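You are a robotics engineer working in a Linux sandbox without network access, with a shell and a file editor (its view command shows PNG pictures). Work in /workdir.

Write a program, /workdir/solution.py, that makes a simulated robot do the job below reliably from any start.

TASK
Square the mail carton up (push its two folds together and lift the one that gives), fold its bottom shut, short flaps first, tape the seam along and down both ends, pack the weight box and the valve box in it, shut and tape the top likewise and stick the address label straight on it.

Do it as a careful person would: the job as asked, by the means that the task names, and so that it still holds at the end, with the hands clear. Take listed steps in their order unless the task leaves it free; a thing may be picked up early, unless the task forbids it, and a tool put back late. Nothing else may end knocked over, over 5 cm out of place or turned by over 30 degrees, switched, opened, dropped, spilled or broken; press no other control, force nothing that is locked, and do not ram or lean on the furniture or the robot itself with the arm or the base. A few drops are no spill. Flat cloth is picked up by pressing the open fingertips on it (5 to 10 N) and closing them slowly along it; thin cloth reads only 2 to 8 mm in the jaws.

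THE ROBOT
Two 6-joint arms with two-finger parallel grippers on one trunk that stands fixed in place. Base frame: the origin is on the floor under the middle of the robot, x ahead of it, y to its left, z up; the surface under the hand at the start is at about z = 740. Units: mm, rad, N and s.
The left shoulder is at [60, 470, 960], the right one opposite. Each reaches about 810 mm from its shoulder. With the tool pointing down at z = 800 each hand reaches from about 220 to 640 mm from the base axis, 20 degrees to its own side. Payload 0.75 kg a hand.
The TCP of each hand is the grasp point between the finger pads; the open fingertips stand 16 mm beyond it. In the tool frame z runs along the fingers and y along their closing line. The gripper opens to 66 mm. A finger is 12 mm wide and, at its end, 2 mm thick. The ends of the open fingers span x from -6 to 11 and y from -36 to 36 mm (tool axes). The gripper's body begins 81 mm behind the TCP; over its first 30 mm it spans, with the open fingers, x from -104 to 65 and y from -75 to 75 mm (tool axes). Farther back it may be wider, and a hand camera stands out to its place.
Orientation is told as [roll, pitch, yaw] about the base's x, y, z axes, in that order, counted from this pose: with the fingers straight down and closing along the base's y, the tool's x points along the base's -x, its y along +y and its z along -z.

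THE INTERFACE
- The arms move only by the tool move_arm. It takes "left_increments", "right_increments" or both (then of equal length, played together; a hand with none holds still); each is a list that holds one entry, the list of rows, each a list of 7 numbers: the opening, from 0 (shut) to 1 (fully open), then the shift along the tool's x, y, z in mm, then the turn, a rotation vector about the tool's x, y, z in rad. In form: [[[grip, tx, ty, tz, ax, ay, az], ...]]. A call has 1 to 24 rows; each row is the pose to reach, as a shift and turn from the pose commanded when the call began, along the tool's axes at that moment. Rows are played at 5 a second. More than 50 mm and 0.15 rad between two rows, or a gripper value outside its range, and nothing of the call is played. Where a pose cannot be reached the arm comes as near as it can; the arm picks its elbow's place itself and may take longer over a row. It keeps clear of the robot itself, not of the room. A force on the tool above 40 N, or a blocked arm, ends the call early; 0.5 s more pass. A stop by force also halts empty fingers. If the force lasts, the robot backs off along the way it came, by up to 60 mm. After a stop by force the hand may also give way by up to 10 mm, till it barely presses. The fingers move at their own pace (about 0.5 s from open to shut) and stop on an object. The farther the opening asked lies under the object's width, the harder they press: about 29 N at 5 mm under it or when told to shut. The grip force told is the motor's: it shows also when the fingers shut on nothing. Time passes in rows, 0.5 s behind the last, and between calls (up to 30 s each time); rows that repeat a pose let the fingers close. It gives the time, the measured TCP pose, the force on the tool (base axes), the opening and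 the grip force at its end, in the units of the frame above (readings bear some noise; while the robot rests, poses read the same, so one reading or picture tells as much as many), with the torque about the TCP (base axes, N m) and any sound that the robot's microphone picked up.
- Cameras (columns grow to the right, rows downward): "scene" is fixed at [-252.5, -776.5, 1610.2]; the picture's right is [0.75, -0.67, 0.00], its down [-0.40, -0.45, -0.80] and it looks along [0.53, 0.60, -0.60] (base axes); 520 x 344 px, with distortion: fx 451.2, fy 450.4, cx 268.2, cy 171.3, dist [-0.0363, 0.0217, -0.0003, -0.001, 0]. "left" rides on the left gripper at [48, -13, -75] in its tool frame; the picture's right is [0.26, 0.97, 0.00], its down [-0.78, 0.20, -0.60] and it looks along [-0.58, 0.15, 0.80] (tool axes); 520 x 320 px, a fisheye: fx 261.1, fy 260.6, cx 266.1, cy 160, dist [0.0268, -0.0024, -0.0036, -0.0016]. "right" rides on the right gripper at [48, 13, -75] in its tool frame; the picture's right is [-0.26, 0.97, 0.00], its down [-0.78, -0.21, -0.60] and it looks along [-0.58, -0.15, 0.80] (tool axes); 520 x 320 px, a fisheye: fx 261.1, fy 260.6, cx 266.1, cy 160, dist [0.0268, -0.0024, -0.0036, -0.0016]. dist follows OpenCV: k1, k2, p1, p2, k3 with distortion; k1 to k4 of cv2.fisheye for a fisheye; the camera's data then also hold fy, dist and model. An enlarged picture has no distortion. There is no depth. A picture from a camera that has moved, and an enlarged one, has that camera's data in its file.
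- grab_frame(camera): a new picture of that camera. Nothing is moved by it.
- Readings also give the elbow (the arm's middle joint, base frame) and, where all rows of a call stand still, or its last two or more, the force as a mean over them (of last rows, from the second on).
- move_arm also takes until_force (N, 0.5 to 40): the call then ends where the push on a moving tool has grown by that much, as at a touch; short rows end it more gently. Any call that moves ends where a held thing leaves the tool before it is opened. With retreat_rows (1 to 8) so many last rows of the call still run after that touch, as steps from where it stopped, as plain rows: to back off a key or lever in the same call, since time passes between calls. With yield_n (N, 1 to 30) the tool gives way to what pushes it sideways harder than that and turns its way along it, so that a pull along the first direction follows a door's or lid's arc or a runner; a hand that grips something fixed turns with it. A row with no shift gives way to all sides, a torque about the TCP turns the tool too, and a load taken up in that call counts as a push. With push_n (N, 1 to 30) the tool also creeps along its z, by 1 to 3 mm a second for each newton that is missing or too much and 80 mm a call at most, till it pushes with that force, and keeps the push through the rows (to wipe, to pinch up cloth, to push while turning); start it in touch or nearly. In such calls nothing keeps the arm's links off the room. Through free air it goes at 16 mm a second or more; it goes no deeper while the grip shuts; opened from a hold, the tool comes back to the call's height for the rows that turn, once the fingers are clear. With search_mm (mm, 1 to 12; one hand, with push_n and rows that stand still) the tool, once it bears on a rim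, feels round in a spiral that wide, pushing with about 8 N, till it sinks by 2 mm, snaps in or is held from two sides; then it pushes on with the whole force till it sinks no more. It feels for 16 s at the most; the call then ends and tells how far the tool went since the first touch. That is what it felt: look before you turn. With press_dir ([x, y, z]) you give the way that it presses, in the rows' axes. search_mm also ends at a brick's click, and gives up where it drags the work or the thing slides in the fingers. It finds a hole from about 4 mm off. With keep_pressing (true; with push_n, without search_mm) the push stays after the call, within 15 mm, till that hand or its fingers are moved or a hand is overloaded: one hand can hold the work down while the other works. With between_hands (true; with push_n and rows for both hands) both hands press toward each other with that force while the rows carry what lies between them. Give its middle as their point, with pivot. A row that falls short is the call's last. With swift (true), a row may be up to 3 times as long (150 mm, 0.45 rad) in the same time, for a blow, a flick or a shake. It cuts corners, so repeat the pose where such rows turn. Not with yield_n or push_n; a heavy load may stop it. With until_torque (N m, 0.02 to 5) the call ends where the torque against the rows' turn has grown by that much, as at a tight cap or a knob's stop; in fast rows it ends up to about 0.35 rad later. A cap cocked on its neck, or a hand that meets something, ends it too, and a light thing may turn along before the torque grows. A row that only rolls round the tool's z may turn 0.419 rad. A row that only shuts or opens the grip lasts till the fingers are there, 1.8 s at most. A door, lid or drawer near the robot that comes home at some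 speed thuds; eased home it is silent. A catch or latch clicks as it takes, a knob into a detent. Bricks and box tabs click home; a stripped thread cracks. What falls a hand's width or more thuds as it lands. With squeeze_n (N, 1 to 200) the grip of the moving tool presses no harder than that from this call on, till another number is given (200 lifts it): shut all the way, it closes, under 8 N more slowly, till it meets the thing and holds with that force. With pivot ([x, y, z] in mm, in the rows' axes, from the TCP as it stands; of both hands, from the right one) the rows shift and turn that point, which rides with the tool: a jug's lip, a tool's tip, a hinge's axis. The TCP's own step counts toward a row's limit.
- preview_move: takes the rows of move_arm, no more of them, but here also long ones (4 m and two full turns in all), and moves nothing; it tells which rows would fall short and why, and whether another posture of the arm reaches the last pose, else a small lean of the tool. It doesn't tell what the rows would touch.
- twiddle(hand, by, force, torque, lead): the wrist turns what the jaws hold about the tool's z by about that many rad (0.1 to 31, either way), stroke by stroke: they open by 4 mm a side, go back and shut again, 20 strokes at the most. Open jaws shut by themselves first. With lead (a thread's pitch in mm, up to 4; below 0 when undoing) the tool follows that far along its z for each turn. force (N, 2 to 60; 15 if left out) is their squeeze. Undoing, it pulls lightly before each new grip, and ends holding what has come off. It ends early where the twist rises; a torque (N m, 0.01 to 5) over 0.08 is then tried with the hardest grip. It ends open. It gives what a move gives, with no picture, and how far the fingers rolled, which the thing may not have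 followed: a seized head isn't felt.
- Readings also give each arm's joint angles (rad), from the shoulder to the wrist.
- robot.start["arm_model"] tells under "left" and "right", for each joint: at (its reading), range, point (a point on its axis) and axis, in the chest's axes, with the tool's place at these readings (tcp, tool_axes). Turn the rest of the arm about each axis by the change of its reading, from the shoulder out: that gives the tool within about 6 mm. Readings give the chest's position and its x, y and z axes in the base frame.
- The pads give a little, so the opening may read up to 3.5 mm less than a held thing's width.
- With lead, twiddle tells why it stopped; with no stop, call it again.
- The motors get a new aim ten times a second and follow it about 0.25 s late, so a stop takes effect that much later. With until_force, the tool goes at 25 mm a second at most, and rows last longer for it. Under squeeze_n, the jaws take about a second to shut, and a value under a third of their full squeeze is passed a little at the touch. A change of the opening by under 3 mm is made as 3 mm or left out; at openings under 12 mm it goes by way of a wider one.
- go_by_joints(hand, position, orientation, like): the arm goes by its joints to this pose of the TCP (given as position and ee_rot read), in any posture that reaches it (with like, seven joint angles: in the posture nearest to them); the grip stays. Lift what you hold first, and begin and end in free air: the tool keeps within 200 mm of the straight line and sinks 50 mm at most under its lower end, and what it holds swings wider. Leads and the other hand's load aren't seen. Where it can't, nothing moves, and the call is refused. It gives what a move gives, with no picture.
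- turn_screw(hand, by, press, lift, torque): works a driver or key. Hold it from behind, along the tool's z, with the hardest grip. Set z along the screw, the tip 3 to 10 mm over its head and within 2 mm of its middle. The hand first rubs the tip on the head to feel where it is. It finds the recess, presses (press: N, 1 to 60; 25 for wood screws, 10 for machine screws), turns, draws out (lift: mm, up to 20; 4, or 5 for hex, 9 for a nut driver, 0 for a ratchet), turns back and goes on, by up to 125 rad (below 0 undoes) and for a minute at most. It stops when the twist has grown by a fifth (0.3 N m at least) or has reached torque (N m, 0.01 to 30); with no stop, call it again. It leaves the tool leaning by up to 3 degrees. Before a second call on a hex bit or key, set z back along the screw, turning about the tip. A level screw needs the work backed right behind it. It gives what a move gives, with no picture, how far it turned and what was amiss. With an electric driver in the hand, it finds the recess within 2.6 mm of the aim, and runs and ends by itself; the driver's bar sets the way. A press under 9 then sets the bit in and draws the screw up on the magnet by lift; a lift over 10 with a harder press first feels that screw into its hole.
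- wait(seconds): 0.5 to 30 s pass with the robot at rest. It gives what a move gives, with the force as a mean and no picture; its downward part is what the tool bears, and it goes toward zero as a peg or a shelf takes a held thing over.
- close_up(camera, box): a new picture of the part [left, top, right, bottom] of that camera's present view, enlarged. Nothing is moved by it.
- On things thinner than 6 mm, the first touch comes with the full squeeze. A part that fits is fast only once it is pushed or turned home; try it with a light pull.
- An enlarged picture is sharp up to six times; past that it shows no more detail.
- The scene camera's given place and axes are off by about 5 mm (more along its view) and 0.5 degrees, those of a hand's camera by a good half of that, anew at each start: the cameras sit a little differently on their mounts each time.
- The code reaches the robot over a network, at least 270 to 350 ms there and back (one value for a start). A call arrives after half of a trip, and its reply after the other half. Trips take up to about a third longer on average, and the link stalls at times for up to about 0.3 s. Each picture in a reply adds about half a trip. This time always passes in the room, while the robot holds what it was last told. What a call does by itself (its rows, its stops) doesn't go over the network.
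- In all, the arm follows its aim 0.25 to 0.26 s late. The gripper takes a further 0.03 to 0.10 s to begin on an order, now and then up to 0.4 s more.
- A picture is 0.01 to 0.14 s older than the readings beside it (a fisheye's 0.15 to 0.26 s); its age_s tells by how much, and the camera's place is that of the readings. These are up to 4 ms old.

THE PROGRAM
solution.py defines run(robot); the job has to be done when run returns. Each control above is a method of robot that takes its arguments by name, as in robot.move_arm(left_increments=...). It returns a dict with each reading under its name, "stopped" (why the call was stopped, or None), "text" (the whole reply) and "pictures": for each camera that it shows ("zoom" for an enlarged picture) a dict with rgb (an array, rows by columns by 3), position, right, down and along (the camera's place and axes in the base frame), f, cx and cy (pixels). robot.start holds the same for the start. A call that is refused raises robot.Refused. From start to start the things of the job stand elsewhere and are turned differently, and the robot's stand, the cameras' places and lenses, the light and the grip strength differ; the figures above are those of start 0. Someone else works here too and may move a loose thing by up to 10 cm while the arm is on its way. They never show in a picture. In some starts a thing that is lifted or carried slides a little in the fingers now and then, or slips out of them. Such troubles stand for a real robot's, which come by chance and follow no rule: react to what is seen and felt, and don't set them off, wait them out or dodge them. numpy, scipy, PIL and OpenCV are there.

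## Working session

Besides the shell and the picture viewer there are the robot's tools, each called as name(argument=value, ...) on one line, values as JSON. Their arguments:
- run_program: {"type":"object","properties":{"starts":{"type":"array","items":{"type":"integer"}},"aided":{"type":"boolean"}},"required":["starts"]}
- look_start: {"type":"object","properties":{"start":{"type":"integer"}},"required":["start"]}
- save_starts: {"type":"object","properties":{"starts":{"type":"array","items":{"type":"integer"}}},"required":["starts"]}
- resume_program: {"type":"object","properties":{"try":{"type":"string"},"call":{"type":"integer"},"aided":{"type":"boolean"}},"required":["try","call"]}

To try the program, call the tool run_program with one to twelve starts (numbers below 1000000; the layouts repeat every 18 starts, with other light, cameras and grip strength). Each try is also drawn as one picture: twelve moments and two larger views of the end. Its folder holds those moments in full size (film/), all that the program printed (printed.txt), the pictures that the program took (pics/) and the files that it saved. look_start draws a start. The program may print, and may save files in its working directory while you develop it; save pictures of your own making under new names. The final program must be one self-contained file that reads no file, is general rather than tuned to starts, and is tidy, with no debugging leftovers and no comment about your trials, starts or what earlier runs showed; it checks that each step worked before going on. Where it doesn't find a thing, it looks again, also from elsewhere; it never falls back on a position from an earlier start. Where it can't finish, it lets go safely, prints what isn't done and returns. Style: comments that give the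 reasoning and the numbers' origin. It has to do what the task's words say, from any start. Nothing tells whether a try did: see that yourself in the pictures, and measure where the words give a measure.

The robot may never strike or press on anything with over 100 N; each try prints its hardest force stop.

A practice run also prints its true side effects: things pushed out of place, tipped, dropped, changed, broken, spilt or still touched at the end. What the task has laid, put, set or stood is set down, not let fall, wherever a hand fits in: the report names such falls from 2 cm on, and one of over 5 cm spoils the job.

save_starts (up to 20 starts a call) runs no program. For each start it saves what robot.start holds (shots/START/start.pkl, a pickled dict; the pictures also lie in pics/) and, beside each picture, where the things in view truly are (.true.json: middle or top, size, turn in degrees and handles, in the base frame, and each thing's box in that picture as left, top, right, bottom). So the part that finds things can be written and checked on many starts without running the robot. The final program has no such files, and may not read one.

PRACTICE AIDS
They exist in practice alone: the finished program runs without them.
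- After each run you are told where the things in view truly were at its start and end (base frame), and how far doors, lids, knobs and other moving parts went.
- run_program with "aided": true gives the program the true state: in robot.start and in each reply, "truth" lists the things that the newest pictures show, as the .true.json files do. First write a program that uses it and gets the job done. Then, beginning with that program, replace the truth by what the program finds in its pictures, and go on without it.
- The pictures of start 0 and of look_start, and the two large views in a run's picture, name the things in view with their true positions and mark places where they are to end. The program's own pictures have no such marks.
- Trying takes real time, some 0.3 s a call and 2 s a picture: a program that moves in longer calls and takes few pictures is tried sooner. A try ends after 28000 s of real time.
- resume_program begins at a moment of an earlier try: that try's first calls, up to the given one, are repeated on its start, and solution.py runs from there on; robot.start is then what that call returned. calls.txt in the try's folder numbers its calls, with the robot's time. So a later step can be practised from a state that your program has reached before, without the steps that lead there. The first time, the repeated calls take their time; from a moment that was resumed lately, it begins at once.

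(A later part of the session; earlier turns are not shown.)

```bash
cd /workdir; for d in runs/080_start{18,23,25,26,28,29,30,32,33,34,35}; do echo "$(basename $d | cut -d_ -f2) $(grep -E "square_up:271/follow" $d/log.txt | sed -E 's/^[0-9]+ [0-9]+ square_up:271.follow:31//; s/ (bb|bt|fb|ft|lb|lt|rb|rt)-?[0-9]+//g; s/ g[0-9.]+//g; s/STOPPED.*limit at/STOP/; s/\(the read[^|]*//; s/r\[[^]]*\]/r/; s/[CK]\[[^]]*\]//' | head -2 | tr '\n' ';' | cut -c1-230)"; done
```

```text
start18  l[350 69 757] e[2 5 0] F[2 2 4] r e[5 -16 -1] F[-3 -17 -2] |  y5 t0 lw24; l[364 33 757] e[0 0 0] F[-1 1 3] r e[0 0 0] F[2 1 7] STOP 40 N |  y3 t2 lw87;
start23  l[347 19 757] e[0 4 0] F[2 0 2] r e[7 -15 1] F[2 -11 -2] |  y15 t0 lw24; l[363 -24 757] e[4 4 2] F[-2 8 8] r e[3 -4 8] F[-5 -5 11] |  y14 t2 lw91;
start25  l[409 -9 765] e[10 5 9] F[10 -5 1] r e[1 -8 -1] F[-2 -8 -7] |  y-6 t9 lw2; l[417 -26 775] e[0 0 0] F[-2 3 4] r e[0 0 0] F[3 0 2] STOP 47 N |  y-6 t20 lw2;
start26  l[398 -93 760] e[0 2 3] F[4 -3 3] r e[4 -27 4] F[16 -14 -2] FAR q[0 40 75 16 74 -32] now[-2 39 75 14 73 -33] left joints allow a turn about the tool's z of: [2.793, -3.142] right joints allow a turn about the tool's z of: [3.491,
start28  l[353 -44 757] e[1 5 0] F[3 -2 0] r e[5 -15 3] F[4 -11 -3] |  y14 t0 lw25; l[368 -89 756] e[5 2 2] F[0 5 5] r e[2 -4 9] F[-1 -2 1] |  y13 t2 lw92;
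start29  l[344 -29 756] e[0 4 -1] F[2 -2 1] r e[5 -16 1] F[0 -12 -3] |  y16 t0 lw24; l[362 -73 756] e[6 3 1] F[-2 10 9] r e[3 -3 9] F[0 -2 4] |  y16 t2 lw92;
start30  l[454 15 757] e[8 12 1] F[11 -3 -1] r e[-1 -9 -2] F[-1 -8 -5] |  y-6 t0 lw23; l[454 -29 757] e[12 11 2] F[-5 15 10] r e[1 -5 7] F[-7 -5 8] |  y-6 t2 lw88;
start32  l[377 54 756] e[3 7 -1] F[4 2 1] r e[5 -14 1] F[0 -14 -2] |  y4 t0 lw24; l[384 10 756] e[7 7 1] F[1 6 7] r e[5 -3 9] F[-6 -6 7] |  y3 t2 lw90;
start33  l[410 116 756] e[5 5 0] F[4 2 5] r e[7 -16 0] F[0 -14 -1] |  y1 t0 lw24; l[415 74 756] e[9 7 2] F[-1 11 11] r e[3 -4 9] F[-1 -5 9] |  y0 t2 lw90;
start34  l[400 -31 756] e[0 2 0] F[8 -9 -2] r e[6 -18 4] F[2 -7 -4] |  y24 t0 lw25; l[396 -21 757] e[0 0 2] F[4 -6 -6] r e[1 -5 8] F[6 1 4] |  y24 t1 lw85;
start35  l[340 16 756] e[0 4 0] F[2 -2 1] r e[7 -15 2] F[1 -11 -3] |  y18 t0 lw25; l[358 -22 756] e[0 0 0] F[0 0 1] r e[0 0 0] F[5 1 1] STOP 42 N |  y17 t2 lw86;
```

```bash
cd /workdir; cl(){ sed -E 's/ (bb|bt|fb|ft|lb|lt|rb|rt|lw)-?[0-9]+//g; s/ \| [CK]\[.*//' ; }; for s in 28 35; do echo "## $s"; grep -B9 "TROUBLE the weight box is not in" runs/080_start$s/log.txt | grep -vE "grab|clos:" | cl | cut -c1-130 | tail -14; grep "@ carry weight" runs/080_start$s/log.txt | head -1 | cut -c1-170; done; echo "## 26"; grep -B4 "TROUBLE" runs/080_start26/log.txt | cl | cut -c1-330; echo "## 30"; grep -B8 "TROUBLE the tape gun" runs/080_start30/log.txt | cl | cut -c1-130
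```

```text
## 28
65 156 close_in:46/follow:31 l[354 62 809] e[0 0 1] F[1 -2 2] g65.7
@ look weight box [362 65 84] err [-0.6 -0.6 -0.4] n146 w0.01 s0.3 |
68 158 take_box:66/follow:31 l[354 62 807] e[1 1 -1] F[0 0 2] g65.7
69 161 take_box:66/follow:31 l[362 67 772] e[0 1 -1] F[-1 2 4] g65.7
70 163 carry:107/take_box:68 l[362 66 771] e[0 1 -2] F[-3 4 4] g58.8
71 165 take_box:70/follow:31 l[360 69 778] e[-3 4 -9] F[0 -2 -10] g58.2
@ carry weight box {'goal': array([365., 220.,   0.]), 'grasp': Grasp(shift=0, pitch=0.15, turn=0, lean=-0.25), 'back': 0, 'up': 1
@ TROUBLE the weight box is not in the hand ['clear_boxes:126', 'carry:107', 'take_box:71', 'holds:75', 'check:-1504']
@ carry weight box {'goal': array([365., 220.,   0.]), 'grasp': Grasp(shift=0, pitch=0.15, turn=0, lean=-0.25), 'back': 0, 'up': 10} 12.0
## 35
74 189 take_box:66/follow:31 l[377 67 774] e[0 0 1] F[-2 1 -2] g65.8
75 191 carry:107/take_box:68 l[377 67 774] e[0 0 1] F[-5 6 0] g58.6
76 193 take_box:70/follow:31 l[376 68 782] e[-1 1 -6] F[0 0 -10] g58.3
@ carry weight box {'goal': array([365., 220.,   0.]), 'grasp': Grasp(shift=0, pitch=0.15, turn=0, lean=0.25), 'back': 0, 'up': 10
@ TROUBLE the weight box is not in the hand ['clear_boxes:126', 'carry:107', 'take_box:71', 'holds:75', 'check:-1504']
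--
92 226 take_box:65/close_in:47 l[381 58 808] e[1 0 0] F[-8 11 0] g66.1
@ look weight box [374 70 58] err [0.5 3.3 0. ] n176 w0.01 s0.3 |
95 228 take_box:66/follow:31 l[381 60 810] e[2 0 1] F[9 -14 -2] g66.1
96 230 take_box:66/follow:31 l[376 70 775] e[2 0 2] F[1 -2 3] g66.1
97 232 carry:107/take_box:68 l[376 70 775] e[2 0 2] F[3 -5 6] g58.0
98 234 take_box:70/follow:31 l[375 73 782] e[1 2 -6] F[1 0 -9] g58.0
@ carry weight box {'goal': array([365., 220.,   0.]), 'grasp': Grasp(shift=0, pitch=0.15, turn=0, lean=0.25), 'back': 0, 'up': 10
@ TROUBLE the weight box is not in the hand ['clear_boxes:126', 'carry:107', 'take_box:71', 'holds:75', 'check:-1504']
@ carry weight box {'goal': array([365., 220.,   0.]), 'grasp': Grasp(shift=0, pitch=0.15, turn=0, lean=0.25), 'back': 0, 'up': 10} 11.47530303391352
## 26
473 1103 clos:scene seal:410/bring:214
@ look carton [420 -195 27 1 93 -20 -23] err [2.3 -1.6 -0.6] n604 w0.00 s0.3
474 1109 seal:412/fold:301 l[555 -61 976] e[0 0 0] F[7 -6 3] g66.0
475 1111 seal:412/fold:301 l[557 -60 940] e[1 1 -20] F[3 -2 3] g66.0
@ TROUBLE an arm fell short ['seal:412', 'fold:301', 'approach:-194', 'travel:-203', 'swing:-1225', 'arrive:-1204', 'check:-1504']
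## 30
@ look tape gun [468 -570 21] err [0.9 -2.7 -0.4] n114 w0.01 s0.3 |
458 1055 close_in:46/follow:31 r[435 -599 805] e[1 1 -1] F[2 -1 3] g58.9
459 1056 take_gun:337/close_in:47 r[434 -600 804] e[0 0 -2] F[7 -3 -3] g58.9
460 1057 take_gun:337/close_in:47 r[433 -598 804] e[0 2 -2] F[9 -3 -6] g58.9
461 1058 take_gun:337/close_in:47 r[433 -599 806] e[-1 1 0] F[-1 1 -5] g58.9
462 1058 grab:right take_gun:337/close_in:48
463 1058 clos:scene take_gun:337/close_in:48
@ look tape gun [467 -570 21] err [0.4 -2.9 -0.4] n203 w0.13 s0.2 |
@ TROUBLE the tape gun is not to be seen ['seal:410', 'bring:213', 'handle:191', 'take_gun:337', 'close_in:48', 'glance:-39', 'che
```

```bash
cd /workdir; ls; wc -l src/*.py
```

```text
cal
cal.pkl
exp.py
lib0.py
lib1.py
pics
runs
shots
solution.py
src
start0
steps.py
t.py
tools
   352 src/1_core.py
   300 src/2_see.py
   141 src/3_things.py
   384 src/4_paths.py
   164 src/5_plan.py
   192 src/6_look.py
   596 src/7_job.py
    82 src/dev.py
     1 src/exp.py
    52 src/hook.py
  2264 total
```

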